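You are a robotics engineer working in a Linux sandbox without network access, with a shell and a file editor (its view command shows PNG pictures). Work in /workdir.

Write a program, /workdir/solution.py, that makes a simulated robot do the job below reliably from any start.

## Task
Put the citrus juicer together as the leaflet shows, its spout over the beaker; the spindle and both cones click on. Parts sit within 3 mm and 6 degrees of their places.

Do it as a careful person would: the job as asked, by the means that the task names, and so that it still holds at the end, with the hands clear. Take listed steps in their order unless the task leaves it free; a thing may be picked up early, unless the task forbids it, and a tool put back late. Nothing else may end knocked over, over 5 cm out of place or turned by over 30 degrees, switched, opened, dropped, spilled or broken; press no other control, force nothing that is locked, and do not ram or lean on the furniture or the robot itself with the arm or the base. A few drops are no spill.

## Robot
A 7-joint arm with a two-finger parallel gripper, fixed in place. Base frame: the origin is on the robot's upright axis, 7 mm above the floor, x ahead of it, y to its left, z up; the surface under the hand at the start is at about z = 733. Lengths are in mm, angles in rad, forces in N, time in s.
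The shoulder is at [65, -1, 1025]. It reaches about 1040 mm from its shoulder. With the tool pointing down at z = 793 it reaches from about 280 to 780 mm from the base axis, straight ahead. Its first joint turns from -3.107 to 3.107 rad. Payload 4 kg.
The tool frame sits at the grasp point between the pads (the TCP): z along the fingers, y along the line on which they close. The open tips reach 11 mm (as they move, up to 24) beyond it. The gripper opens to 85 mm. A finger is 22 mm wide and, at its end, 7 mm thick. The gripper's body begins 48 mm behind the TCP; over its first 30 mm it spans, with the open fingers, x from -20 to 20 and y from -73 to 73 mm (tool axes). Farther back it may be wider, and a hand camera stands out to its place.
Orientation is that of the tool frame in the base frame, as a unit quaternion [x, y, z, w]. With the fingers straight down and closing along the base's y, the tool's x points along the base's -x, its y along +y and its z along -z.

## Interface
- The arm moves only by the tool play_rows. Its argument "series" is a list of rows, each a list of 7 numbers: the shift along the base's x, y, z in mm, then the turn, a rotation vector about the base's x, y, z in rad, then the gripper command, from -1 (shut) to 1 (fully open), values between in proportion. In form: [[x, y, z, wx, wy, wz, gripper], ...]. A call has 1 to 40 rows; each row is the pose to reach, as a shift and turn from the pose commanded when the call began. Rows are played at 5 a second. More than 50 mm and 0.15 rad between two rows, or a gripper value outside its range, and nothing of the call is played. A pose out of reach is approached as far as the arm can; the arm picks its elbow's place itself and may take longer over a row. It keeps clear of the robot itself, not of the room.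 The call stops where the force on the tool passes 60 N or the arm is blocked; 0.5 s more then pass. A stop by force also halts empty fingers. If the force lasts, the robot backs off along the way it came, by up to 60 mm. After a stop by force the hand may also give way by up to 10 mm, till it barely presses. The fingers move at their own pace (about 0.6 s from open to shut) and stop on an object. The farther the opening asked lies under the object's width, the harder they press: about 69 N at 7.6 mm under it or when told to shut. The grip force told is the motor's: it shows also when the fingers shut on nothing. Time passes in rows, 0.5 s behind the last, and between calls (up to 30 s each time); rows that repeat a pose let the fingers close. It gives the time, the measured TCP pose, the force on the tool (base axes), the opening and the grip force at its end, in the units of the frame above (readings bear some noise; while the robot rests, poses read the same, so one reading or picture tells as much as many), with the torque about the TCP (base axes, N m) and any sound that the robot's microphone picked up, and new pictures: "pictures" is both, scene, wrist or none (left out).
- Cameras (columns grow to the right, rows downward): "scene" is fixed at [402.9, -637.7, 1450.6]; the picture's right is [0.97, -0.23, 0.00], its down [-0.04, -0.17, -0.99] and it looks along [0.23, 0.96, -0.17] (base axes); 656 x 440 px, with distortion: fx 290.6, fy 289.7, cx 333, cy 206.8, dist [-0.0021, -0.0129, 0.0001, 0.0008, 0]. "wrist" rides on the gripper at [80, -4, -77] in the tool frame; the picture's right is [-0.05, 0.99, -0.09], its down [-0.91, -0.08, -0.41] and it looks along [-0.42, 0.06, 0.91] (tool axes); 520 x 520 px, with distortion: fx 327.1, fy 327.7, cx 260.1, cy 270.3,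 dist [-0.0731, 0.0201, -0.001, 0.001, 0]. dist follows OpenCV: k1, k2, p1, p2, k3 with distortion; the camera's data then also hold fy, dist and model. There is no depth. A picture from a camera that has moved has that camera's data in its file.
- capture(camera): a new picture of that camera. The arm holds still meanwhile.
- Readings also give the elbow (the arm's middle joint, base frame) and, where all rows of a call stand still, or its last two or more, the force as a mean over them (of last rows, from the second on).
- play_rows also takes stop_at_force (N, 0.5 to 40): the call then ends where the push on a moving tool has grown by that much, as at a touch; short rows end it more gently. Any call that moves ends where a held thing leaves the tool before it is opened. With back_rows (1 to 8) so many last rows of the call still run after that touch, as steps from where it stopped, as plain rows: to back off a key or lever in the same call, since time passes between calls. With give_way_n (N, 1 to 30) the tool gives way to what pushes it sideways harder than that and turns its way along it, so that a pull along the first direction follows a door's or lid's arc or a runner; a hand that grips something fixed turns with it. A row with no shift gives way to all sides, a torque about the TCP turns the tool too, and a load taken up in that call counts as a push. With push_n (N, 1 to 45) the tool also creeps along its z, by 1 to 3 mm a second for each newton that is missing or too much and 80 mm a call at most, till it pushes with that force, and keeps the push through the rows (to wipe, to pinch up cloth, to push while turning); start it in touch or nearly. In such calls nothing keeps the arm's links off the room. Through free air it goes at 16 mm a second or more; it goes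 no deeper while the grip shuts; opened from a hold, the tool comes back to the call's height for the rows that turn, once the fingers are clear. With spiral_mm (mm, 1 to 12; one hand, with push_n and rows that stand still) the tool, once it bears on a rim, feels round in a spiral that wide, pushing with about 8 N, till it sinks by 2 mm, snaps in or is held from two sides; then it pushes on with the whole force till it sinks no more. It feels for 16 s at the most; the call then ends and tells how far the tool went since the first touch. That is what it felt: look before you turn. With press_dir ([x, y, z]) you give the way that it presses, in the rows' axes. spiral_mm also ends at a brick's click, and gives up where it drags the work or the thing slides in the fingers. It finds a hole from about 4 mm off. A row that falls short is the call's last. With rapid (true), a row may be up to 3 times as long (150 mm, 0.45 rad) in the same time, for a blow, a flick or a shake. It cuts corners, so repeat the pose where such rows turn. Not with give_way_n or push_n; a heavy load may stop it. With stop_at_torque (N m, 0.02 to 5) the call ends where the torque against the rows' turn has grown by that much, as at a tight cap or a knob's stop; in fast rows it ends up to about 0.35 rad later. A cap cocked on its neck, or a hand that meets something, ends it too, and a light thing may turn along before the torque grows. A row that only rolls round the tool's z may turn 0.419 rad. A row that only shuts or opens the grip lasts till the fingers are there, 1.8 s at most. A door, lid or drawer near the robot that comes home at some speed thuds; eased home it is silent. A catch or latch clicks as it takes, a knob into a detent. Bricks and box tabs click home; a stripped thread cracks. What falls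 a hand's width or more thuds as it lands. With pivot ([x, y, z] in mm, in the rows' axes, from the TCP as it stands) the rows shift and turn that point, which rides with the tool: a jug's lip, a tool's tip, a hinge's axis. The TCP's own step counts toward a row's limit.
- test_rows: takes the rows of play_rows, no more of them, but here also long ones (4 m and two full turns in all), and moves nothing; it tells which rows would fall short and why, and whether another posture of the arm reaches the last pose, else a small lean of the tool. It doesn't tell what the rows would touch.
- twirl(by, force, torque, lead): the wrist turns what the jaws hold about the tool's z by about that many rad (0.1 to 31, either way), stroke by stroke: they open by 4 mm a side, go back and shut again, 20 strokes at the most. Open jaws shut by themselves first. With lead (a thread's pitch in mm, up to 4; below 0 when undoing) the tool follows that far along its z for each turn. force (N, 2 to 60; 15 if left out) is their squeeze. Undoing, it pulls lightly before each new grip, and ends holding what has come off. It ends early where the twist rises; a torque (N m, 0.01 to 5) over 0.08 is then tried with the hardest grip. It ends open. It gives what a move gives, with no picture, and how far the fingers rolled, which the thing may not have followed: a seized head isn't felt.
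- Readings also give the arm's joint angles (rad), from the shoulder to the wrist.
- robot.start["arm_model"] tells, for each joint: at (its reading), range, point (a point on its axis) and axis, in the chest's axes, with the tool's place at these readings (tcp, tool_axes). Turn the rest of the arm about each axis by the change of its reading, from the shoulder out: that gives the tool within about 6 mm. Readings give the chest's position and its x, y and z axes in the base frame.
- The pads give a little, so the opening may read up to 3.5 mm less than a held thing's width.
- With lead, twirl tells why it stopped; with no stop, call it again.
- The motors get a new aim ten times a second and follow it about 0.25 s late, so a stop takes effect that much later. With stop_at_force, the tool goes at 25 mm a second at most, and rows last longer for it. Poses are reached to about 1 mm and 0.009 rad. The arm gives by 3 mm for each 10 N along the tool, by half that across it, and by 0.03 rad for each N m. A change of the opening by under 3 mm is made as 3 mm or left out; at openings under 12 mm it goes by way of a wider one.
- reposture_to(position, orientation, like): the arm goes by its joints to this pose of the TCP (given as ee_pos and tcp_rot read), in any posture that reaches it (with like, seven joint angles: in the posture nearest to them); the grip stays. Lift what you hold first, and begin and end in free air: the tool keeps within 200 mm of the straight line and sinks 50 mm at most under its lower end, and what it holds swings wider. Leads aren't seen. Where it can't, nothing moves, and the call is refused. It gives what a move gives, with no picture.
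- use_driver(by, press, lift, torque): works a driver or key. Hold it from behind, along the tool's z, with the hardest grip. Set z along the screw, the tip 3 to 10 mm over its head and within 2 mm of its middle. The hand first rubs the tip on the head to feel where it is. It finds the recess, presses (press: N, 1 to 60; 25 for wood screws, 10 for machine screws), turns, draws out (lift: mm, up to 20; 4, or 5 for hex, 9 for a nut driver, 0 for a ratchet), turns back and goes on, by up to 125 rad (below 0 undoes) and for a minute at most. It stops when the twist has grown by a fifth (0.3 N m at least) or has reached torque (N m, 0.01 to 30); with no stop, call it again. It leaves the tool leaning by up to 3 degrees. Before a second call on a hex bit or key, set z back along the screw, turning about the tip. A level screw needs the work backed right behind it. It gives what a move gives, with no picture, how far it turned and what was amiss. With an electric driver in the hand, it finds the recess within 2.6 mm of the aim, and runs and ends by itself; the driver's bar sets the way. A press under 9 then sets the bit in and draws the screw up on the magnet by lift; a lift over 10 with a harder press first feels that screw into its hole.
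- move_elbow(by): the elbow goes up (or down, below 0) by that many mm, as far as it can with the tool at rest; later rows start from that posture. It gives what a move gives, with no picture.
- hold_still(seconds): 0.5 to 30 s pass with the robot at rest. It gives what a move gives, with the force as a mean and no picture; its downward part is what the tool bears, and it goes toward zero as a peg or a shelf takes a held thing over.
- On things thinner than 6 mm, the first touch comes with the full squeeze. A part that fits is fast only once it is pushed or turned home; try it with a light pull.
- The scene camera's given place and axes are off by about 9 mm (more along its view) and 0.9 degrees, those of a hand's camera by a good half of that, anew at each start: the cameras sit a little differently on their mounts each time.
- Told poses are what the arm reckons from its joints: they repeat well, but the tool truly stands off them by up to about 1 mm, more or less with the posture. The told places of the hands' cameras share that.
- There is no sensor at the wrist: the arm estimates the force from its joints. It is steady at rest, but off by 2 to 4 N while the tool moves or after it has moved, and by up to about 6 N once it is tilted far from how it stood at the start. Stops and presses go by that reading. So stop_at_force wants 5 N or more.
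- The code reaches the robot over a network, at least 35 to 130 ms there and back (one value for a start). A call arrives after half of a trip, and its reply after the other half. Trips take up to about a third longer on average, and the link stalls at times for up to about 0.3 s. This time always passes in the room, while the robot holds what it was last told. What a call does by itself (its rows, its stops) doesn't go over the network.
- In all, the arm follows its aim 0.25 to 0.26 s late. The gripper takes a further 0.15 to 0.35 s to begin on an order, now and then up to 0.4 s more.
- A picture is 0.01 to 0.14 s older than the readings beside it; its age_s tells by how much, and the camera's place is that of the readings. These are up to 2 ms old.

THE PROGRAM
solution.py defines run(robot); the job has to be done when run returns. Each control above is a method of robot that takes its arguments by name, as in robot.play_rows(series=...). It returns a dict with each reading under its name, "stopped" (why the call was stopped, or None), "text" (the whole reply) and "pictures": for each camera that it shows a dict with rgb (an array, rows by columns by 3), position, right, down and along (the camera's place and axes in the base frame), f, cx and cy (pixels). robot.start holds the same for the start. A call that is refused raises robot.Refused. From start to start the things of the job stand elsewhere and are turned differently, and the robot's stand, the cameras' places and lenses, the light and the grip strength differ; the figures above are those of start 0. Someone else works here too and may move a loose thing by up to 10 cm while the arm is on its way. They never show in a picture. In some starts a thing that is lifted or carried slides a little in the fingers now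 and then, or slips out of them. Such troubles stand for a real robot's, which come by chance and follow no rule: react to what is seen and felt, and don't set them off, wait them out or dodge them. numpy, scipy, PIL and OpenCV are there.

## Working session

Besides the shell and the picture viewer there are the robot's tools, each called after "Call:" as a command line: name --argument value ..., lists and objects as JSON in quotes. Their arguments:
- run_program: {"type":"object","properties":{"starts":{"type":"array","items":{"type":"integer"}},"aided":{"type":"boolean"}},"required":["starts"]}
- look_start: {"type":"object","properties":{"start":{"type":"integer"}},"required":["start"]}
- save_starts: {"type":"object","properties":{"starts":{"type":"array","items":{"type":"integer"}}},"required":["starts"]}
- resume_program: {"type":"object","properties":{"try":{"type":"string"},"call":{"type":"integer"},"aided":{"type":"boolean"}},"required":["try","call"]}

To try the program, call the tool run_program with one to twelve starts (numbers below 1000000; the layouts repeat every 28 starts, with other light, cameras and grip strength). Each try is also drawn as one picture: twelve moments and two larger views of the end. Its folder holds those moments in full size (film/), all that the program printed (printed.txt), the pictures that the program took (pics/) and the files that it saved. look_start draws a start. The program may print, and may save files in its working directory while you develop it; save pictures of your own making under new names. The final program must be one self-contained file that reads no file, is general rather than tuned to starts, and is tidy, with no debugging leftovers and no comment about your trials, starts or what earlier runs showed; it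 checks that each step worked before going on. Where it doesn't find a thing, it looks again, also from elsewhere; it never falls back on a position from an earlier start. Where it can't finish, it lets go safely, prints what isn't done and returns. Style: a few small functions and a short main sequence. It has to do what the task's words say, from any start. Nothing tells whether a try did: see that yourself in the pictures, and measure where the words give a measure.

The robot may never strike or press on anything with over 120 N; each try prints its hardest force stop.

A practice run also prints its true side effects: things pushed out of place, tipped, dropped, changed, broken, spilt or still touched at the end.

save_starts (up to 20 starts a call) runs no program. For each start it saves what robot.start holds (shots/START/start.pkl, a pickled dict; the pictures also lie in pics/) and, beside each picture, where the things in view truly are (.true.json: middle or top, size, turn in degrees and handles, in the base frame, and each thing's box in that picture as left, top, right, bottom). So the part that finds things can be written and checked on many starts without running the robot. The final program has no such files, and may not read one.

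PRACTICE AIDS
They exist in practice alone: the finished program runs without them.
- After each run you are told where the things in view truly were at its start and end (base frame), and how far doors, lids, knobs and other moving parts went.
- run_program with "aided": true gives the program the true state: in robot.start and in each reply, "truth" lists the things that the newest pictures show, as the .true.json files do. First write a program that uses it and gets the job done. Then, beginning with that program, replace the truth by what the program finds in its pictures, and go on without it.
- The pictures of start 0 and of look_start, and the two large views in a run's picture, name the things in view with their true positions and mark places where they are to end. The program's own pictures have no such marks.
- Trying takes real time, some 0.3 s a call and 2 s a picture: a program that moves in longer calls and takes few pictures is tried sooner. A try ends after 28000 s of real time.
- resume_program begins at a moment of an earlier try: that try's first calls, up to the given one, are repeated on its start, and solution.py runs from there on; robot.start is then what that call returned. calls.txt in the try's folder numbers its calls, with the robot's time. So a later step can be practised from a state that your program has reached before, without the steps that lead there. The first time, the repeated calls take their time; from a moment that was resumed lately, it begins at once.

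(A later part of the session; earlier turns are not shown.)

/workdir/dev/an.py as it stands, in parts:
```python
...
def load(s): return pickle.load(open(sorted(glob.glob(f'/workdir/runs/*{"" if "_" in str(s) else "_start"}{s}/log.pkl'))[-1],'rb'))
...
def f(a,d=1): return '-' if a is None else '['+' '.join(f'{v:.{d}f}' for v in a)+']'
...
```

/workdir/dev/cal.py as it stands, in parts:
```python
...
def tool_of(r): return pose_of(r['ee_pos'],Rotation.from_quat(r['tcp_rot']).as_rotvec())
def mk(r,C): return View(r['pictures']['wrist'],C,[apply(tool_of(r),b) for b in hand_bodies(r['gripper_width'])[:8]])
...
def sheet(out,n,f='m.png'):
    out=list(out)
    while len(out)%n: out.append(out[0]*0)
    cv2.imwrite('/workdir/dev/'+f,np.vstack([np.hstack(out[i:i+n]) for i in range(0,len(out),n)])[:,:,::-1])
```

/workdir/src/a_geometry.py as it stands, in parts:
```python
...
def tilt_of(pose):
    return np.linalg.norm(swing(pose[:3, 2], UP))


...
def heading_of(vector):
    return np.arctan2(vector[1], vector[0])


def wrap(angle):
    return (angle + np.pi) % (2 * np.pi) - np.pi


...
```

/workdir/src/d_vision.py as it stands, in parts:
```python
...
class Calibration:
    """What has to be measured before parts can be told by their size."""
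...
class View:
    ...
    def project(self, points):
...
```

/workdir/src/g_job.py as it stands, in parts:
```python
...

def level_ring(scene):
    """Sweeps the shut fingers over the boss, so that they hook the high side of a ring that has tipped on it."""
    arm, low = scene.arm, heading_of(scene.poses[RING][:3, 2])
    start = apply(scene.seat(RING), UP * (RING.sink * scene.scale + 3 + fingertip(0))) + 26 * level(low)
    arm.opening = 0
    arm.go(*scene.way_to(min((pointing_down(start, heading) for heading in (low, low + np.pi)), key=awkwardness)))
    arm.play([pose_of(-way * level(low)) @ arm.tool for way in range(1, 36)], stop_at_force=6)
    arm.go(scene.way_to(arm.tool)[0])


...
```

Call:
run_program --starts '[140,142,143,144,145,146,147,149,150,151,155,156]' --aided true

```text
start 140: the program ran to its end; ended at 395 s after 128 calls; force stops 0; side effects: none; picture: runs/025_start140/film.png
truly, at the start (base frame, mm): juicer base middle [486.0, 474.0, 791.0], turned -3.0 degrees; drip dish middle [364.0, 303.0, 741.0], turned 161.0 degrees; juice beaker middle [568.0, 398.0, 766.0], turned -168.0 degrees; seal ring middle [323.0, 575.0, 738.0], turned -17.0 degrees; spouted juice bowl middle [143.0, 562.0, 762.0], turned -69.0 degrees; pulp strainer middle [162.0, 360.0, 746.0], turned -96.0 degrees; pulp paddle middle [446.0, 280.0, 740.0], turned 31.0 degrees; dust cover middle [645.0, 570.0, 776.0], turned 13.0 degrees; drive spindle middle [649.0, 263.0, 778.0], turned 118.0 degrees; small lime cone middle [277.0, 419.0, 754.0], turned -80.0 degrees; large orange cone middle [776.0, 265.0, 761.0], turned 69.0 degrees; pizza box inner wall middle [-53.0, 423.0, 734.0], turned to 0.0 degrees (shut 90.0, open 0.0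); pizza box wall top middle [-80.0, 425.0, 734.0], turned to -0.0 degrees (shut 90.0, open 0.0); pizza box front wall middle [-108.0, 428.0, 734.0], turned to -0.0 degrees (shut 90.0, open 0.0)
truly, at the end (base frame, mm): juicer base middle [486.0, 474.0, 791.0], turned -3.0 degrees; drip dish middle [483.0, 414.0, 748.0], turned -152.0 degrees; juice beaker middle [482.0, 415.0, 777.0], turned -171.0 degrees; seal ring middle [491.0, 508.0, 847.0], turned -32.0 degrees; spouted juice bowl middle [143.0, 562.0, 762.0], turned -69.0 degrees; pulp strainer middle [162.0, 360.0, 746.0], turned -96.0 degrees; pulp paddle middle [446.0, 280.0, 740.0], turned 31.0 degrees; dust cover middle [645.0, 570.0, 776.0], turned 13.0 degrees; drive spindle middle [649.0, 263.0, 778.0], turned 118.0 degrees; small lime cone middle [277.0, 419.0, 754.0], turned -80.0 degrees; large orange cone middle [776.0, 265.0, 761.0], turned 69.0 degrees; juicer leaflet middle [503.0, 766.0, 866.0], turned -5.0 degrees; spindle block middle [649.0, 263.0, 747.0], turned -20.0 degrees
truly, parts that move: pizza box inner wall turns from 90 (shut) to 0 (open) degrees: 0 at the start, 0 to 0 on the way, 0 at the end; pizza box wall top turns from 90 (shut) to 0 (open) degrees: -0 at the start, -0 to -0 on the way, -0 at the end; pizza box front wall turns from 90 (shut) to 0 (open) degrees: -0 at the start, -0 to -0 on the way, -0 at the end; pizza box right front ear turns from 90 (shut) to 0 (open) degrees: -0 at the start, -0 to -0 on the way, -0 at the end
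Fitting the seal ring: the fingers missed the seal ring
Fitting the seal ring: the fingers missed the seal ring
Fitting the seal ring: the seal ring is not in its seat
Fitting the seal ring: the juicer is nowhere to be seen
Fitting the seal ring: the juicer is nowhere to be seen
Fitting the seal ring: the juicer is nowhere to be seen
Stopped: the seal ring could not be fitted. Not fitted: seal ring, drive spindle, juice bowl, pulp strainer, pulp paddle, lime cone, orange cone, dust cover.
calls 129 real 713 cpu 119

start 142: the program ran to its end; ended at 53 s after 18 calls; force stops 0; side effects: none; picture: runs/025_start142/film.png
truly, at the start (base frame, mm): juicer base middle [399.0, 398.0, 796.0], turned -24.0 degrees; drip dish middle [487.0, 100.0, 749.0], turned 100.0 degrees; juice beaker middle [613.0, 118.0, 772.0], turned 33.0 degrees; seal ring middle [544.0, 439.0, 746.0], turned -98.0 degrees; spouted juice bowl middle [715.0, 231.0, 769.0], turned 59.0 degrees; pulp strainer middle [163.0, 394.0, 754.0], turned 59.0 degrees; pulp paddle middle [537.0, 55.0, 748.0], turned 28.0 degrees; dust cover middle [264.0, 553.0, 782.0], turned 142.0 degrees; drive spindle middle [565.0, 293.0, 784.0], turned 92.0 degrees; small lime cone middle [304.0, 222.0, 761.0], turned -71.0 degrees; large orange cone middle [443.0, 240.0, 768.0], turned -102.0 degrees; spindle block middle [565.0, 293.0, 755.0], turned -28.0 degrees
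truly, at the end (base frame, mm): juicer base middle [399.0, 398.0, 796.0], turned -24.0 degrees; drip dish middle [487.0, 100.0, 749.0], turned 100.0 degrees; juice beaker middle [613.0, 118.0, 772.0], turned 33.0 degrees; seal ring middle [544.0, 439.0, 746.0], turned -98.0 degrees; spouted juice bowl middle [715.0, 231.0, 769.0], turned 59.0 degrees; pulp strainer middle [163.0, 394.0, 754.0], turned 59.0 degrees; pulp paddle middle [537.0, 55.0, 748.0], turned 28.0 degrees; dust cover middle [264.0, 553.0, 782.0], turned 142.0 degrees; drive spindle middle [565.0, 293.0, 784.0], turned 92.0 degrees; small lime cone middle [304.0, 222.0, 761.0], turned -71.0 degrees; large orange cone middle [443.0, 240.0, 768.0], turned -102.0 degrees; spindle block middle [565.0, 293.0, 755.0], turned -28.0 degrees; hanging eye nut middle [806.0, 65.0, 761.0], turned 103.0 degrees; feeding flower middle [685.0, -66.0, 757.0], turned -178.0 degrees; feeding flower middle [732.0, -65.0, 757.0], turned -178.0 degrees; flower block middle [756.0, -64.0, 747.0], turned 2.0 degrees
truly, parts that move: pizza box inner wall turns from 90 (shut) to 0 (open) degrees: 0 at the start, 0 to 0 on the way, 0 at the end; pizza box wall top turns from 90 (shut) to 0 (open) degrees: -0 at the start, -0 to -0 on the way, -0 at the end; pizza box left front ear turns from 90 (shut) to 0 (open) degrees: -0 at the start, -0 to -0 on the way, -0 at the end; pizza box front wall turns from 90 (shut) to 0 (open) degrees: -0 at the start, -0 to -0 on the way, -0 at the end
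Stopped: a pose is out of reach. Not fitted: drip dish, juice beaker, seal ring, drive spindle, juice bowl, pulp strainer, pulp paddle, lime cone, orange cone, dust cover.
calls 19 real 53 cpu 6

start 143: the program ran to its end; ended at 664 s after 236 calls; force stops 0; side effects: none; picture: runs/025_start143/film.png
truly, at the start (base frame, mm): juicer base middle [491.0, 324.0, 804.0], turned -38.0 degrees; drip dish middle [555.0, 495.0, 750.0], turned 138.0 degrees; juice beaker middle [497.0, 68.0, 777.0], turned -109.0 degrees; seal ring middle [230.0, 342.0, 747.0], turned 135.0 degrees; spouted juice bowl middle [750.0, 251.0, 773.0], turned -72.0 degrees; pulp strainer middle [176.0, 483.0, 756.0], turned -105.0 degrees; pulp paddle middle [609.0, 23.0, 749.0], turned 54.0 degrees; dust cover middle [411.0, 532.0, 788.0], turned -49.0 degrees; drive spindle middle [634.0, 315.0, 790.0], turned 12.0 degrees; small lime cone middle [638.0, 137.0, 764.0], turned -38.0 degrees; large orange cone middle [698.0, 101.0, 772.0], turned 97.0 degrees; spindle block middle [634.0, 315.0, 757.0], turned -50.0 degrees
truly, at the end (base frame, mm): juicer base middle [492.0, 323.0, 804.0], turned -36.0 degrees; drip dish middle [453.0, 270.0, 758.0], turned -138.0 degrees; juice beaker middle [453.0, 270.0, 789.0], turned -75.0 degrees; spouted juice bowl middle [507.0, 343.0, 879.0], turned -34.0 degrees; pulp strainer middle [516.0, 356.0, 900.0], turned -144.0 degrees; pulp paddle middle [516.0, 356.0, 900.0], turned 142.0 degrees; dust cover middle [516.0, 357.0, 953.0], turned -67.0 degrees; large orange cone middle [516.0, 356.0, 939.0], turned 129.0 degrees; spindle block middle [634.0, 315.0, 757.0], turned -50.0 degrees; juicer leaflet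 middle [731.0, 547.0, 874.0], turned -43.0 degrees
truly, parts that move: pizza box left front ear turns from 90 (shut) to 0 (open) degrees: -0 at the start, -0 to -0 on the way, -0 at the end; pizza box inner wall turns from 90 (shut) to 0 (open) degrees: 0 at the start, 0 to 0 on the way, 0 at the end; pizza box wall top turns from 90 (shut) to 0 (open) degrees: -0 at the start, -0 to -0 on the way, -0 at the end; pizza box front wall turns from 90 (shut) to 0 (open) degrees: -0 at the start, -0 to -0 on the way, -0 at the end; pizza box right front ear turns from 90 (shut) to 0 (open) degrees: -0 at the start, -0 to -0 on the way, -0 at the end
The juicer is put together.
calls 237 real 934 cpu 129

start 144: the program ran to its end; ended at 2071 s after 1147 calls; force stops 0; side effects: none; picture: runs/025_start144/film.png
truly, at the start (base frame, mm): juicer base middle [468.0, -236.0, 804.0], turned 44.0 degrees; drip dish middle [293.0, -226.0, 753.0], turned 18.0 degrees; juice beaker middle [444.0, -633.0, 778.0], turned 24.0 degrees; seal ring middle [641.0, -426.0, 750.0], turned 127.0 degrees; spouted juice bowl middle [631.0, -25.0, 774.0], turned 67.0 degrees; pulp strainer middle [369.0, 24.0, 758.0], turned -134.0 degrees; pulp paddle middle [454.0, -501.0, 752.0], turned 9.0 degrees; dust cover middle [591.0, -614.0, 788.0], turned -18.0 degrees; drive spindle middle [404.0, -430.0, 790.0], turned 9.0 degrees; small lime cone middle [662.0, -237.0, 766.0], turned -19.0 degrees; large orange cone middle [548.0, -470.0, 773.0], turned 36.0 degrees; spindle block middle [404.0, -430.0, 759.0], turned -118.0 degrees
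truly, at the end (base frame, mm): juicer base middle [464.0, -236.0, 804.0], turned 47.0 degrees; drip dish middle [508.0, -277.0, 760.0], turned 105.0 degrees; juice beaker middle [508.0, -277.0, 789.0], turned -158.0 degrees; seal ring middle [436.0, -211.0, 849.0], turned 123.0 degrees; spouted juice bowl middle [633.0, -21.0, 774.0], turned 73.0 degrees; pulp strainer middle [369.0, 24.0, 758.0], turned -134.0 degrees; pulp paddle middle [454.0, -501.0, 752.0], turned 9.0 degrees; dust cover middle [591.0, -614.0, 788.0], turned -18.0 degrees; drive spindle middle [436.0, -211.0, 885.0], turned 36.0 degrees; small lime cone middle [662.0, -237.0, 766.0], turned -19.0 degrees; large orange cone middle [548.0, -470.0, 773.0], turned 36.0 degrees; cherry bar middle [589.0, 279.0, 768.0], turned 85.0 degrees; pizza box right front ear middle [497.0, 238.0, 747.0], turned to -0.0 degrees (shut 90.0, open 0.0); pizza box inner wall middle [387.0, 182.0, 747.0], turned to 0.0 degrees (shut 90.0, open 0.0); pizza box wall top middle [387.0, 209.0, 747.0], turned to -0.0 degrees (shut 90.0, open 0.0); juicer leaflet middle [806.0, -350.0, 878.0], turned -90.0 degrees
truly, parts that move: pizza box right front ear turns from 90 (shut) to 0 (open) degrees: -0 at the start, -0 to -0 on the way, -0 at the end; pizza box inner wall turns from 90 (shut) to 0 (open) degrees: 0 at the start, 0 to 0 on the way, 0 at the end; pizza box wall top turns from 90 (shut) to 0 (open) degrees: -0 at the start, -0 to -0 on the way, -0 at the end; pizza box front wall turns from 90 (shut) to 0 (open) degrees: -0 at the start, -0 to -0 on the way, -0 at the end; pizza box right side turns from 90 (shut) to 0 (open) degrees: 0 at the start, 0 to 0 on the way, 0 at the end; pizza box left back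 ear turns from 90 (shut) to 0 (open) degrees: 0 at the start, 0 to 0 on the way, 0 at the end; pizza box left side turns from 90 (shut) to 0 (open) degrees: 0 at the start, 0 to 0 on the way, 0 at the end; pizza box back wall turns from 90 (shut) to 0 (open) degrees: -0 at the start, -0 to -0 on the way, -0 at the end
Fitting the juice bowl: the juice bowl does not go in
Fitting the juice bowl: the juice bowl does not go in
Fitting the juice bowl: the juice bowl does not go in
Fitting the juice bowl: the juice bowl does not go in
Fitting the juice bowl: the juice bowl does not go in
Fitting the juice bowl: the juice bowl does not go in
Stopped: the juice bowl could not be fitted. Not fitted: juice bowl, pulp strainer, pulp paddle, lime cone, orange cone, dust cover.
calls 1148 real 2535 cpu 155

start 145: the program ran to its end; ended at 498 s after 156 calls; force stops 0; side effects: none; picture: runs/025_start145/film.png
truly, at the start (base frame, mm): juicer base middle [515.0, 370.0, 792.0], turned 158.0 degrees; drip dish middle [417.0, 246.0, 739.0], turned -41.0 degrees; juice beaker middle [692.0, 383.0, 766.0], turned -62.0 degrees; seal ring middle [320.0, 288.0, 736.0], turned -101.0 degrees; spouted juice bowl middle [310.0, 530.0, 762.0], turned -72.0 degrees; pulp strainer middle [192.0, 390.0, 744.0], turned -131.0 degrees; pulp paddle middle [691.0, 109.0, 738.0], turned 91.0 degrees; dust cover middle [889.0, 288.0, 776.0], turned -43.0 degrees; drive spindle middle [643.0, 282.0, 779.0], turned -80.0 degrees; small lime cone middle [569.0, 114.0, 753.0], turned -12.0 degrees; large orange cone middle [543.0, 191.0, 760.0], turned -110.0 degrees; spindle block middle [643.0, 282.0, 746.0], turned 8.0 degrees
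truly, at the end (base frame, mm): juicer base middle [515.0, 370.0, 792.0], turned 158.0 degrees; drip dish middle [539.0, 430.0, 747.0], turned 177.0 degrees; juice beaker middle [539.0, 431.0, 778.0], turned 155.0 degrees; seal ring middle [500.0, 333.0, 848.0], turned -120.0 degrees; spouted juice bowl middle [310.0, 530.0, 762.0], turned -72.0 degrees; pulp strainer middle [192.0, 390.0, 744.0], turned -131.0 degrees; pulp paddle middle [691.0, 109.0, 738.0], turned 91.0 degrees; dust cover middle [889.0, 288.0, 776.0], turned -43.0 degrees; drive spindle middle [643.0, 282.0, 779.0], turned -80.0 degrees; small lime cone middle [569.0, 114.0, 753.0], turned -12.0 degrees; large orange cone middle [543.0, 191.0, 760.0], turned -110.0 degrees; spindle block middle [643.0, 282.0, 746.0], turned 8.0 degrees; juicer leaflet middle [673.0, 610.0, 863.0], turned -29.0 degrees
truly, parts that move: pizza box inner wall turns from 90 (shut) to 0 (open) degrees: 0 at the start, 0 to 0 on the way, 0 at the end; pizza box wall top turns from 90 (shut) to 0 (open) degrees: -0 at the start, -0 to -0 on the way, -0 at the end; pizza box left front ear turns from 90 (shut) to 0 (open) degrees: -0 at the start, -0 to -0 on the way, -0 at the end; pizza box front wall turns from 90 (shut) to 0 (open) degrees: -0 at the start, -0 to -0 on the way, -0 at the end; pizza box right front ear turns from 90 (shut) to 0 (open) degrees: -0 at the start, -0 to -0 on the way, -0 at the end
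Fitting the seal ring: the seal ring is not in its seat
Fitting the seal ring: the seal ring is not in its seat
Fitting the seal ring: the seal ring is not in its seat
Fitting the seal ring: the seal ring is not in its seat
Fitting the seal ring: the seal ring is not in its seat
Fitting the seal ring: the seal ring is not in its seat
Stopped: the seal ring could not be fitted. Not fitted: seal ring, drive spindle, juice bowl, pulp strainer, pulp paddle, lime cone, orange cone, dust cover.
calls 157 real 800 cpu 131

start 146: the program ran to its end; ended at 376 s after 124 calls; force stops 0; side effects: none; picture: runs/025_start146/film.png
truly, at the start (base frame, mm): juicer base middle [133.0, 539.0, 805.0], turned 147.0 degrees; drip dish middle [275.0, 666.0, 753.0], turned -116.0 degrees; juice beaker middle [313.0, 420.0, 779.0], turned 75.0 degrees; seal ring middle [186.0, 299.0, 749.0], turned 6.0 degrees; spouted juice bowl middle [520.0, 517.0, 775.0], turned 73.0 degrees; pulp strainer middle [-101.0, 580.0, 758.0], turned 121.0 degrees; pulp paddle middle [544.0, 362.0, 752.0], turned 152.0 degrees; dust cover middle [31.0, 716.0, 789.0], turned 53.0 degrees; drive spindle middle [307.0, 499.0, 792.0], turned 11.0 degrees; small lime cone middle [46.0, 381.0, 766.0], turned -36.0 degrees; large orange cone middle [390.0, 314.0, 774.0], turned 131.0 degrees; spindle block middle [307.0, 499.0, 759.0], turned 0.0 degrees
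truly, at the end (base frame, mm): juicer base middle [133.0, 539.0, 805.0], turned 147.0 degrees; drip dish middle [168.0, 592.0, 760.0], turned -59.0 degrees; juice beaker middle [169.0, 591.0, 790.0], turned 86.0 degrees; seal ring middle [112.0, 505.0, 853.0], turned 16.0 degrees; spouted juice bowl middle [520.0, 517.0, 775.0], turned 73.0 degrees; pulp strainer middle [-101.0, 580.0, 758.0], turned 121.0 degrees; pulp paddle middle [544.0, 362.0, 752.0], turned 152.0 degrees; dust cover middle [31.0, 716.0, 789.0], turned 53.0 degrees; drive spindle middle [307.0, 498.0, 792.0], turned 11.0 degrees; small lime cone middle [46.0, 381.0, 766.0], turned -36.0 degrees; large orange cone middle [390.0, 314.0, 774.0], turned 131.0 degrees; spindle block middle [307.0, 499.0, 759.0], turned 0.0 degrees; juicer leaflet middle [343.0, 814.0, 877.0], turned -35.0 degrees
truly, parts that move: pizza box inner wall turns from 90 (shut) to 0 (open) degrees: 0 at the start, 0 to 0 on the way, 0 at the end
Fitting the drive spindle: the juicer base is not where it was
Fitting the drive spindle: the juicer is nowhere to be seen
Fitting the drive spindle: the juicer is nowhere to be seen
Fitting the drive spindle: the juicer is nowhere to be seen
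Fitting the drive spindle: the juicer is nowhere to be seen
Fitting the drive spindle: the juicer is nowhere to be seen
Stopped: the drive spindle could not be fitted. Not fitted: drive spindle, juice bowl, pulp strainer, pulp paddle, lime cone, orange cone, dust cover.
calls 125 real 657 cpu 94

start 147: the program ran to its end; ended at 747 s after 231 calls; force stops 0; side effects: none; picture: runs/025_start147/film.png
truly, at the start (base frame, mm): juicer base middle [484.0, 475.0, 792.0], turned -64.0 degrees; drip dish middle [229.0, 473.0, 744.0], turned -69.0 degrees; juice beaker middle [415.0, 165.0, 768.0], turned -84.0 degrees; seal ring middle [285.0, 447.0, 741.0], turned -46.0 degrees; spouted juice bowl middle [732.0, 318.0, 764.0], turned 160.0 degrees; pulp strainer middle [120.0, 589.0, 748.0], turned 3.0 degrees; pulp paddle middle [465.0, 207.0, 743.0], turned -85.0 degrees; dust cover middle [326.0, 689.0, 778.0], turned 26.0 degrees; drive spindle middle [545.0, 375.0, 780.0], turned -163.0 degrees; small lime cone middle [495.0, 106.0, 756.0], turned 82.0 degrees; large orange cone middle [358.0, 339.0, 763.0], turned 1.0 degrees; spindle block middle [545.0, 375.0, 749.0], turned -66.0 degrees
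truly, at the end (base frame, mm): juicer base middle [484.0, 475.0, 792.0], turned -64.0 degrees; drip dish middle [431.0, 450.0, 750.0], turned -145.0 degrees; juice beaker middle [432.0, 452.0, 779.0], turned -85.0 degrees; seal ring middle [517.0, 491.0, 836.0], turned -53.0 degrees; spouted juice bowl middle [735.0, 317.0, 764.0], turned 156.0 degrees; pulp strainer middle [120.0, 589.0, 748.0], turned 3.0 degrees; pulp paddle middle [465.0, 207.0, 743.0], turned -85.0 degrees; dust cover middle [326.0, 689.0, 778.0], turned 26.0 degrees; drive spindle middle [517.0, 491.0, 871.0], turned -178.0 degrees; small lime cone middle [495.0, 106.0, 756.0], turned 82.0 degrees; large orange cone middle [358.0, 339.0, 763.0], turned 1.0 degrees; hanging eye nut middle [793.0, 137.0, 757.0], turned 100.0 degrees; spindle block middle [545.0, 375.0, 749.0], turned -66.0 degrees; feeding flower middle [692.0, 45.0, 753.0], turned 84.0 degrees; juicer leaflet middle [659.0, 609.0, 868.0], turned -53.0 degrees; feeding flower middle [686.0, -6.0, 753.0], turned 84.0 degrees
truly, parts that move: pizza box inner wall turns from 90 (shut) to 0 (open) degrees: 0 at the start, 0 to 0 on the way, 0 at the end; pizza box wall top turns from 90 (shut) to 0 (open) degrees: -0 at the start, -0 to -0 on the way, -0 at the end; pizza box left front ear turns from 90 (shut) to 0 (open) degrees: -0 at the start, -0 to -0 on the way, -0 at the end; pizza box front wall turns from 90 (shut) to 0 (open) degrees: -0 at the start, -0 to -0 on the way, -0 at the end
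Fitting the seal ring: the seal ring is not where it was
Fitting the seal ring: the seal ring is not in its seat
Fitting the juice bowl: the juicer base is not where it was
Fitting the juice bowl: the juicer base is not where it was
Fitting the juice bowl: stopped in row 6: the held thing left the tool; the commanded pose is now the measured one
Fitting the juice bowl: the juicer base is not where it was
Fitting the juice bowl: the juicer base is not where it was
Fitting the juice bowl: the juicer base is not where it was
Stopped: the juice bowl could not be fitted. Not fitted: juice bowl, pulp strainer, pulp paddle, lime cone, orange cone, dust cover.
calls 232 real 959 cpu 145

start 149: the program ran to its end; ended at 1101 s after 281 calls; force stops 0; side effects: none; picture: runs/025_start149/film.png
truly, at the start (base frame, mm): juicer base middle [375.0, 563.0, 806.0], turned -52.0 degrees; drip dish middle [168.0, 404.0, 757.0], turned 139.0 degrees; juice beaker middle [259.0, 439.0, 782.0], turned -139.0 degrees; seal ring middle [252.0, 337.0, 754.0], turned -71.0 degrees; spouted juice bowl middle [246.0, 695.0, 778.0], turned 66.0 degrees; pulp strainer middle [52.0, 609.0, 762.0], turned -173.0 degrees; pulp paddle middle [322.0, 301.0, 756.0], turned 173.0 degrees; dust cover middle [487.0, 165.0, 792.0], turned -123.0 degrees; drive spindle middle [584.0, 242.0, 794.0], turned 76.0 degrees; small lime cone middle [531.0, 482.0, 770.0], turned -100.0 degrees; large orange cone middle [687.0, 361.0, 777.0], turned -58.0 degrees
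truly, at the end (base frame, mm): juicer base middle [375.0, 563.0, 806.0], turned -52.0 degrees; drip dish middle [327.0, 526.0, 764.0], turned 116.0 degrees; juice beaker middle [327.0, 525.0, 793.0], turned -161.0 degrees; seal ring middle [405.0, 585.0, 851.0], turned -122.0 degrees; spouted juice bowl middle [246.0, 695.0, 778.0], turned 66.0 degrees; pulp strainer middle [52.0, 609.0, 762.0], turned -173.0 degrees; pulp paddle middle [322.0, 301.0, 756.0], turned 173.0 degrees; dust cover middle [487.0, 165.0, 792.0], turned -123.0 degrees; drive spindle middle [433.0, 620.0, 862.0], turned 144.0 degrees; small lime cone middle [531.0, 482.0, 770.0], turned -100.0 degrees; large orange cone middle [687.0, 361.0, 777.0], turned -58.0 degrees
truly, parts that move: pizza box inner wall turns from 90 (shut) to 0 (open) degrees: 0 at the start, 0 to 0 on the way, 0 at the end; pizza box left front ear turns from 90 (shut) to 0 (open) degrees: -0 at the start, -0 to -0 on the way, -0 at the end; pizza box wall top turns from 90 (shut) to 0 (open) degrees: -0 at the start, -0 to -0 on the way, -0 at the end; pizza box front wall turns from 90 (shut) to 0 (open) degrees: -0 at the start, -0 to -0 on the way, -0 at the end
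Fitting the seal ring: the seal ring is not in its seat
Fitting the drive spindle: the drive spindle is not in its seat
Fitting the drive spindle: the drive spindle is nowhere to be seen
Fitting the drive spindle: the drive spindle is nowhere to be seen
Fitting the drive spindle: the drive spindle is nowhere to be seen
Fitting the drive spindle: the drive spindle is nowhere to be seen
Fitting the drive spindle: the drive spindle is nowhere to be seen
Stopped: the drive spindle could not be fitted. Not fitted: drive spindle, juice bowl, pulp strainer, pulp paddle, lime cone, orange cone, dust cover.
calls 281 real 1346 cpu 467

start 150: the program ran to its end; ended at 278 s after 58 calls; force stops 0; side effects: none; picture: runs/025_start150/film.png
truly, at the start (base frame, mm): juicer base middle [499.0, -258.0, 788.0], turned -80.0 degrees; drip dish middle [527.0, -129.0, 738.0], turned 143.0 degrees; juice beaker middle [535.0, -396.0, 763.0], turned -18.0 degrees; seal ring middle [318.0, -188.0, 735.0], turned -123.0 degrees; spouted juice bowl middle [730.0, -550.0, 759.0], turned 62.0 degrees; pulp strainer middle [313.0, -5.0, 743.0], turned -69.0 degrees; pulp paddle middle [493.0, -539.0, 737.0], turned -149.0 degrees; dust cover middle [491.0, -11.0, 773.0], turned 59.0 degrees; drive spindle middle [431.0, -421.0, 775.0], turned 27.0 degrees; small lime cone middle [293.0, -585.0, 751.0], turned -74.0 degrees; large orange cone middle [327.0, -450.0, 758.0], turned -87.0 degrees; juicer leaflet middle [745.0, -163.0, 863.0], turned -90.0 degrees; pizza box inner wall middle [356.0, 251.0, 732.0], turned to 0.0 degrees (shut 90.0, open 0.0); pizza box wall top middle [354.0, 278.0, 732.0], turned to -0.0 degrees (shut 90.0, open 0.0);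 pizza box right front ear middle [463.0, 311.0, 732.0], turned to -0.0 degrees (shut 90.0, open 0.0); pizza box front wall middle [352.0, 305.0, 732.0], turned to -0.0 degrees (shut 90.0, open 0.0)
truly, at the end (base frame, mm): juicer base middle [499.0, -258.0, 788.0], turned -80.0 degrees; drip dish middle [439.0, -270.0, 745.0], turned 173.0 degrees; juice beaker middle [535.0, -396.0, 763.0], turned -18.0 degrees; seal ring middle [318.0, -188.0, 735.0], turned -123.0 degrees; spouted juice bowl middle [730.0, -550.0, 759.0], turned 62.0 degrees; pulp strainer middle [313.0, -5.0, 743.0], turned -69.0 degrees; pulp paddle middle [493.0, -539.0, 737.0], turned -149.0 degrees; dust cover middle [491.0, -11.0, 773.0], turned 59.0 degrees; drive spindle middle [431.0, -421.0, 775.0], turned 27.0 degrees; small lime cone middle [293.0, -585.0, 751.0], turned -74.0 degrees; large orange cone middle [327.0, -450.0, 758.0], turned -87.0 degrees; spindle block middle [431.0, -421.0, 744.0], turned -92.0 degrees
truly, parts that move: pizza box inner wall turns from 90 (shut) to 0 (open) degrees: 0 at the start, 0 to 0 on the way, 0 at the end; pizza box wall top turns from 90 (shut) to 0 (open) degrees: -0 at the start, -0 to -0 on the way, -0 at the end; pizza box right front ear turns from 90 (shut) to 0 (open) degrees: -0 at the start, -0 to -0 on the way, -0 at the end; pizza box front wall turns from 90 (shut) to 0 (open) degrees: -0 at the start, -0 to -0 on the way, -0 at the end; pizza box left back ear turns from 90 (shut) to 0 (open) degrees: 0 at the start, 0 to 0 on the way, 0 at the end; pizza box left side turns from 90 (shut) to 0 (open) degrees: 0 at the start, 0 to 0 on the way, 0 at the end; pizza box left lid wing turns from 90 (shut) to 0 (open) degrees: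 0 at the start, 0 to 0 on the way, 0 at the end; pizza box left front ear turns from 90 (shut) to 0 (open) degrees: -0 at the start, -0 to -0 on the way, -0 at the end
Fitting the drip dish: stopped in row 31: the held thing left the tool; the commanded pose is now the measured one
Traceback (most recent call last):
  File "solution.py", line 1029, in run
    try: _run(s)
         ~~~~^^^
  File "solution.py", line 999, in run
    fit_patiently(scene, part)
    ~~~~~~~~~~~~~^^^^^^^^^^^^^
  File "solution.py", line 987, in fit_patiently
    return fit(scene, part)
  File "solution.py", line 964, in fit
    scene.locate(part)
    ~~~~~~~~~~~~^^^^^^
  File "solution.py", line 705, in locate
    if part in self.poses and self.find_on_table(part):
                              ~~~~~~~~~~~~~~~~~~^^^^^^
  File "solution.py", line 666, in find_on_table
    views = self.look_round(self.tiles(self.poses[part][:3, 3], 0)[0][:3, 3], 330)
                            ~~~~~~~~~~~~~~~~~~~~~~~~~~~~~~~~~~~~~~^^^
IndexError: list index out of range

calls 58 real 739 cpu 204

start 151: the program ran to its end; ended at 509 s after 174 calls; force stops 0; side effects: none; picture: runs/025_start151/film.png
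truly, at the start (base frame, mm): juicer base middle [623.0, 348.0, 794.0], turned -3.0 degrees; drip dish middle [373.0, 426.0, 744.0], turned -113.0 degrees; juice beaker middle [460.0, 124.0, 769.0], turned -149.0 degrees; seal ring middle [453.0, 336.0, 741.0], turned -16.0 degrees; spouted juice bowl middle [767.0, 20.0, 765.0], turned 169.0 degrees; pulp strainer middle [416.0, 627.0, 749.0], turned -132.0 degrees; pulp paddle middle [315.0, 168.0, 743.0], turned 12.0 degrees; dust cover middle [586.0, 671.0, 779.0], turned -13.0 degrees; drive spindle middle [336.0, 309.0, 781.0], turned -131.0 degrees; small lime cone middle [607.0, 174.0, 757.0], turned 162.0 degrees; large orange cone middle [465.0, 223.0, 764.0], turned 168.0 degrees; feeding flower middle [325.0, -80.0, 754.0], turned 118.0 degrees; hanging eye nut middle [589.0, -97.0, 756.0], turned 99.0 degrees; feeding flower middle [350.0, -127.0, 754.0], turned 118.0 degrees; flower block middle [362.0, -151.0, 743.0], turned -62.0 degrees; feeding flower middle [375.0, -175.0, 754.0], turned 118.0 degrees
truly, at the end (base frame, mm): juicer base middle [620.0, 347.0, 794.0], turned -3.0 degrees; drip dish middle [617.0, 286.0, 751.0], turned -129.0 degrees; juice beaker middle [616.0, 287.0, 780.0], turned -91.0 degrees; seal ring middle [622.0, 385.0, 849.0], turned -3.0 degrees; spouted juice bowl middle [767.0, 20.0, 765.0], turned 169.0 degrees; pulp strainer middle [416.0, 627.0, 749.0], turned -132.0 degrees; pulp paddle middle [315.0, 168.0, 743.0], turned 12.0 degrees; dust cover middle [586.0, 671.0, 779.0], turned -13.0 degrees; drive spindle middle [336.0, 309.0, 781.0], turned -131.0 degrees; small lime cone middle [607.0, 174.0, 757.0], turned 162.0 degrees; large orange cone middle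 [465.0, 223.0, 764.0], turned 168.0 degrees; juicer leaflet middle [861.0, 326.0, 869.0], turned -99.0 degrees; spindle block middle [336.0, 309.0, 750.0], turned -114.0 degrees
Fitting the drip dish: stopped in row 13: the held thing left the tool; the commanded pose is now the measured one
Fitting the seal ring: the seal ring is not in its seat
Fitting the seal ring: the seal ring is not in its seat
Fitting the seal ring: the seal ring is not in its seat
Fitting the seal ring: the seal ring is not in its seat
Fitting the seal ring: the seal ring is not in its seat
Fitting the seal ring: the seal ring is not in its seat
Stopped: the seal ring could not be fitted. Not fitted: seal ring, drive spindle, juice bowl, pulp strainer, pulp paddle, lime cone, orange cone, dust cover.
calls 175 real 780 cpu 128

start 155: the program ran to its end; ended at 406 s after 124 calls; force stops 0; side effects: none; picture: runs/025_start155/film.png
truly, at the start (base frame, mm): juicer base middle [242.0, 541.0, 804.0], turned 23.0 degrees; drip dish middle [319.0, 395.0, 750.0], turned 119.0 degrees; juice beaker middle [198.0, 367.0, 777.0], turned 81.0 degrees; seal ring middle [66.0, 287.0, 747.0], turned -118.0 degrees; spouted juice bowl middle [438.0, 649.0, 772.0], turned -98.0 degrees; pulp strainer middle [-18.0, 386.0, 755.0], turned 167.0 degrees; pulp paddle middle [491.0, 407.0, 749.0], turned -157.0 degrees; dust cover middle [14.0, 569.0, 788.0], turned 15.0 degrees; drive spindle middle [460.0, 483.0, 790.0], turned 126.0 degrees; small lime cone middle [570.0, 495.0, 764.0], turned -9.0 degrees; large orange cone middle [367.0, 499.0, 771.0], turned 19.0 degrees; spindle block middle [460.0, 483.0, 756.0], turned 45.0 degrees
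truly, at the end (base frame, mm): juicer base middle [242.0, 541.0, 804.0], turned 23.0 degrees; drip dish middle [268.0, 481.0, 757.0], turned 103.0 degrees; juice beaker middle [268.0, 482.0, 789.0], turned 112.0 degrees; seal ring middle [69.0, 288.0, 747.0], turned -116.0 degrees; spouted juice bowl middle [438.0, 649.0, 772.0], turned -98.0 degrees; pulp strainer middle [-18.0, 386.0, 755.0], turned 167.0 degrees; pulp paddle middle [491.0, 407.0, 749.0], turned -157.0 degrees; dust cover middle [14.0, 569.0, 788.0], turned 15.0 degrees; drive spindle middle [460.0, 483.0, 790.0], turned 126.0 degrees; small lime cone middle [570.0, 495.0, 764.0], turned -9.0 degrees; large orange cone middle [367.0, 499.0, 771.0], turned 19.0 degrees; pizza box inner wall middle [-271.0, 381.0, 743.0], turned to 0.0 degrees (shut 90.0, open 0.0)
truly, parts that move: pizza box inner wall turns from 90 (shut) to 0 (open) degrees: 0 at the start, 0 to 0 on the way, 0 at the end; pizza box left front ear turns from 90 (shut) to 0 (open) degrees: -0 at the start, -0 to -0 on the way, -0 at the end; pizza box wall top turns from 90 (shut) to 0 (open) degrees: -0 at the start, -0 to -0 on the way, -0 at the end; pizza box front wall turns from 90 (shut) to 0 (open) degrees: -0 at the start, -0 to -0 on the way, -0 at the end
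Fitting the seal ring: the fingers missed the seal ring
Fitting the seal ring: the fingers missed the seal ring
Fitting the seal ring: the fingers missed the seal ring
Fitting the seal ring: the fingers missed the seal ring
Fitting the seal ring: the fingers missed the seal ring
Fitting the seal ring: the fingers missed the seal ring
Stopped: the seal ring could not be fitted. Not fitted: seal ring, drive spindle, juice bowl, pulp strainer, pulp paddle, lime cone, orange cone, dust cover.
calls 125 real 708 cpu 117

start 156: the program ran to its end; ended at 493 s after 163 calls; force stops 0; side effects: none; picture: runs/025_start156/film.png
truly, at the start (base frame, mm): juicer base middle [347.0, -447.0, 797.0], turned -115.0 degrees; drip dish middle [186.0, -332.0, 747.0], turned 105.0 degrees; juice beaker middle [223.0, -541.0, 772.0], turned 106.0 degrees; seal ring middle [438.0, -388.0, 744.0], turned -104.0 degrees; spouted juice bowl middle [201.0, -796.0, 768.0], turned 13.0 degrees; pulp strainer middle [428.0, -182.0, 752.0], turned -54.0 degrees; pulp paddle middle [189.0, -682.0, 746.0], turned 27.0 degrees; dust cover middle [620.0, -242.0, 782.0], turned -133.0 degrees; drive spindle middle [27.0, -480.0, 784.0], turned 88.0 degrees; small lime cone middle [350.0, -610.0, 760.0], turned 160.0 degrees; large orange cone middle [428.0, -575.0, 767.0], turned -117.0 degrees; spindle block middle [27.0, -480.0, 753.0], turned -144.0 degrees
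truly, at the end (base frame, mm): juicer base middle [347.0, -448.0, 797.0], turned -115.0 degrees; drip dish middle [292.0, -424.0, 754.0], turned 69.0 degrees; juice beaker middle [292.0, -423.0, 783.0], turned 151.0 degrees; seal ring middle [379.0, -464.0, 854.0], turned -55.0 degrees; spouted juice bowl middle [201.0, -796.0, 768.0], turned 13.0 degrees; pulp strainer middle [428.0, -182.0, 752.0], turned -54.0 degrees; pulp paddle middle [189.0, -682.0, 746.0], turned 27.0 degrees; dust cover middle [620.0, -242.0, 782.0], turned -133.0 degrees; drive spindle middle [27.0, -480.0, 784.0], turned 88.0 degrees; small lime cone middle [350.0, -610.0, 760.0], turned 160.0 degrees; large orange cone middle [428.0, -575.0, 767.0], turned -117.0 degrees; juicer leaflet middle [552.0, -664.0, 872.0], turned -132.0 degrees; spindle block middle [27.0, -480.0, 753.0], turned -144.0 degrees
truly, parts that move: pizza box inner wall turns from 90 (shut) to 0 (open) degrees: 0 at the start, 0 to 0 on the way, 0 at the end; pizza box wall top turns from 90 (shut) to 0 (open) degrees: -0 at the start, -0 to -0 on the way, -0 at the end; pizza box front wall turns from 90 (shut) to 0 (open) degrees: -0 at the start, -0 to -0 on the way, -0 at the end; pizza box left front ear turns from 90 (shut) to 0 (open) degrees: -0 at the start, -0 to -0 on the way, -0 at the end; pizza box right front ear turns from 90 (shut) to 0 (open) degrees: -0 at the start, -0 to -0 on the way, -0 at the end; pizza box left side turns from 90 (shut) to 0 (open) degrees: 0 at the start, 0 to 0 on the way, 0 at the end
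Fitting the seal ring: the seal ring is not in its seat
Fitting the seal ring: the seal ring is not in its seat
Fitting the seal ring: the seal ring is not in its seat
Fitting the seal ring: the seal ring is not in its seat
Fitting the seal ring: the seal ring is not in its seat
Fitting the seal ring: the seal ring is not in its seat
Stopped: the seal ring could not be fitted. Not fitted: seal ring, drive spindle, juice bowl, pulp strainer, pulp paddle, lime cone, orange cone, dust cover.
calls 163 real 773 cpu 122
```

```bash
cd /workdir/dev
python - <<'EOF'
from an import *
for s in (140,143,144,145,146,147,149,151,155,156):
    L=load(s);S=L[-1]['state']['cal'][1];print('#',s,round(S,3),'grip',[(r['gripper_width'],r['gripper_force']) for r in L if r['part']=='seal ring' and r['where'][1:3]==['set_fingers','pick_up']][:3])
    print('   open',' '.join(f"{r['gripper_width']}/{r['gripper_force']}" for r in L if r['where'][1:3]==['set_fingers','slip_ring_on']))
    R=[(i,r) for i,r in enumerate(L) if r['where'][2:4]==['look','slip_ring_on']]
    if R:
        i,r=R[-1];st=r['state'];t=[t for t in r['truth'] if 'ring' in t['name']][0];print('   looks',len(R),i,f(tool_of(r)[:3,2],2),'ring',t['centre'],t['tilt'],'axis',f(st['poses']['juicer base'][:3,3]),'bosstop',round(st['cal'][2]+115.5*S,1),'tip',round(r['ee_pos'][2]-24.4,1),f(r['ft_force']))
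    print('   after',[(i,[(t['tilt'],t['centre'][2]) for t in r['truth'] if 'ring' in t['name']],round(np.degrees(tilt_of(r['state']['checked'][2])))) for i,r in enumerate(L) if r['part']=='seal ring' and r['state']['checked'] and 'locate' not in r['where']])
EOF
```

```text
# 140 0.996 grip [(20.5, 48.2), (20.5, 48.4), (20.1, 52.6)]
   open 24.3/18.4 24.7/1.1 28.1/0.0 30.8/0.0 33.8/0.0 36.9/0.1
   looks 4 98 [0.01 -0.00 -1.00] ring [489.0, 510.0, 853.0] 0 axis [488.7 511.0 732.5] bosstop 847.5 tip 848.8 [-1.2 -0.4 0.6]
   after [(109, [(36, 847.0)], 36)]
# 143 1.078 grip [(17.3, 85.7)]
   open 22.4/0.0 20.5/11.0 25.7/3.2 28.9/2.8 31.3/1.7 34.0/0.1 37.3/0.0 40.5/0.4
   looks 2 69 [-0.00 -0.00 -1.00] ring [515.0, 356.0, 872.0] 0 axis [515.3 355.5 741.5] bosstop 866.1 tip 868.2 [-0.8 -0.3 -2.6]
   after [(82, [(0, 853.0)], 0)]
# 144 1.009 grip [(17.6, 53.1)]
   open 21.6/14.2 21.6/14.6 25.9/5.5 28.1/3.6 31.1/0.8 34.0/0.1 37.3/0.1
   looks 1 68 [0.11 -0.05 -0.99] ring [442.0, -209.0, 867.0] 1 axis [441.9 -208.4 744.9] bosstop 861.4 tip 864.6 [-0.1 0.7 -0.6]
   after [(82, [(0, 849.0)], 1)]
# 145 1.067 grip [(18.9, 71.1)]
   open 22.4/21.0 27.9/4.3 36.4/64.8 36.4/66.7 36.4/30.7 36.4/5.7 39.3/0.1
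   looks 2 70 [0.00 0.01 -1.00] ring [499.0, 333.0, 860.0] 1 axis [499.1 333.2 730.6] bosstop 853.8 tip 856.9 [1.2 -0.2 -1.5]
   after [(82, [(29, 853.0)], 6), (96, [(16, 848.0)], 5), (110, [(16, 848.0)], 6), (124, [(16, 848.0)], 4), (138, [(16, 848.0)], 4), (152, [(16, 848.0)], 5)]
# 146 1.052 grip [(18.4, 54.9)]
   open 21.3/13.6 21.3/13.8 25.7/4.8 28.1/3.2 31.3/1.6 34.0/0.1 37.3/0.1 40.0/0.0
   looks 3 71 [-0.02 0.01 -1.00] ring [112.0, 506.0, 872.0] 1 axis [112.4 505.8 744.4] bosstop 865.9 tip 868.2 [-0.2 -0.5 -0.5]
   after [(84, [(0, 853.0)], 1)]
# 147 0.975 grip [(17.2, 66.8)]
   open 19.5/24.0 23.1/0.1 25.2/1.6 28.3/1.0 31.2/0.2 34.3/0.0 37.2/0.0
   looks 5 95 [0.01 0.01 -1.00] ring [517.0, 490.0, 854.0] 1 axis [516.4 490.8 734.5] bosstop 847.2 tip 848.7 [-0.8 -1.0 0.7]
   after [(107, [(29, 847.0)], 29), (121, [(0, 836.0)], 0)]
# 149 0.988 grip [(18.1, 31.1)]
   open 21.5/8.4 21.5/8.2 26.3/2.8 28.9/2.2 31.8/1.6 34.8/0.1 38.1/0.1
   looks 2 69 [0.05 0.10 -0.99] ring [404.0, 585.0, 869.0] 1 axis [404.2 585.3 748.6] bosstop 862.7 tip 864.5 [1.1 0.1 1.9]
   after [(81, [(26, 863.0)], 15), (95, [(0, 851.0)], 1)]
# 151 0.999 grip [(16.6, 88.5)]
   open 22.4/9.2 19.5/18.6 24.3/4.9 27.5/2.6 30.7/1.6 33.6/0.0 36.8/0.0
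   looks 3 88 [0.10 0.06 -0.99] ring [625.0, 386.0, 857.0] 1 axis [625.0 385.4 736.6] bosstop 852.0 tip 856.1 [-1.1 -1.2 0.5]
   after [(100, [(35, 850.0)], 32), (114, [(27, 851.0)], 13), (128, [(26, 851.0)], 19), (142, [(26, 851.0)], 14), (156, [(25, 850.0)], 18), (170, [(18, 849.0)], 15)]
# 155 1.078 grip [(25.2, 24.7), (25.2, 24.4), (25.7, 23.7)]
   open 
   after []
# 156 1.003 grip [(20.0, 37.5)]
   open 24.8/12.0 24.1/0.1 26.8/0.0 30.0/0.1 34.1/0.1 36.8/0.0
   looks 5 77 [0.27 -0.41 -0.87] ring [380.0, -464.0, 860.0] 0 axis [380.1 -462.9 738.9] bosstop 854.7 tip 858.7 [-1.1 -0.7 0.8]
   after [(88, [(38, 853.0)], 37), (102, [(34, 854.0)], 34), (116, [(34, 854.0)], 32), (130, [(31, 854.0)], 30), (144, [(29, 854.0)], 28), (158, [(26, 854.0)], 25)]
```

```bash
cd /workdir/dev && python - <<'EOF'
from an import *
out=[];o2=[];o3=[]
def crop(r,c,h,tag):
    st=r['state'];v=mk(r,Calibration(*st['cal']));p=v.project(np.array(c))
    return cv2.putText(cv2.resize(cv2.getRectSubPix(v.lens['rgb'],(2*h,2*h),tuple(np.clip(p.round(),0,519))),(200,200),interpolation=cv2.INTER_CUBIC),tag,(3,14),0,.5,(255,255,0),1)
for s in (143,144,146,140,145,147,149,151,156):
    L=load(s);S=L[-1]['state']['cal'][1]
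    i,r=[(i,r) for i,r in enumerate(L) if r['where'][2:4]==['look','slip_ring_on']][-1];T=tool_of(r);ax=r['state']['poses']['juicer base'][:3,3]
    c=[t for t in r['truth'] if 'ring' in t['name']][0]['centre'];out.append(crop(r,c,70,str(s)))
    A=[r for r in L if r['part']=='seal ring' and r['state']['checked'] and 'locate' not in r['where']]
    o2.append(crop(A[0],c,40,''));o3.append(crop(A[-1],c,40,''))
    print(s,[round(np.degrees(wrap(heading_of(a['state']['checked'][2][:3,2])-heading_of(T[:3,0])))) for a in A], 'sweep',[(f(r['ft_force'],0),r['stopped'] and r['stopped'][8:18],round(r['ee_pos'][2]-24.3-ax[2]-115.5*S,1)) for r in L if r['where'][:2]==['play','level_ring']])
sheet(out+o2+o3,9)
EOF
```

```text
143 [150] sweep []
144 [-96] sweep []
146 [-170] sweep []
140 [-101] sweep []
145 [13, -47, -35, -29, -31, -46] sweep [('[1 -0 -2]', None, np.float64(4.1)), ('[2 -1 0]', None, np.float64(3.8)), ('[1 -1 0]', None, np.float64(3.5)), ('[2 -1 -2]', None, np.float64(4.2)), ('[1 -1 -2]', None, np.float64(3.6))]
147 [-83, 0] sweep [('[-0 -1 -0]', None, np.float64(3.8))]
149 [57, -133] sweep [('[-1 3 0]', 'in row 29:', np.float64(1.8))]
151 [-36, -13, -18, -14, -15, -18] sweep [('[0 -2 1]', 'in row 26:', np.float64(3.1)), ('[-1 -1 -1]', 'in row 26:', np.float64(3.7)), ('[0 0 1]', 'in row 27:', np.float64(3.5)), ('[-1 -0 -1]', 'in row 26:', np.float64(3.4)), ('[-0 -1 -0]', 'in row 27:', np.float64(4.3))]
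156 [-105, -112, -108, -114, -121, -135] sweep [('[-1 -1 -0]', 'in row 24:', np.float64(3.3)), ('[-1 -2 1]', 'in row 22:', np.float64(3.3)), ('[-2 -1 -0]', 'in row 24:', np.float64(3.8)), ('[-1 -0 0]', 'in row 25:', np.float64(3.0)), ('[-3 -1 1]', 'in row 28:', np.float64(2.4))]
```

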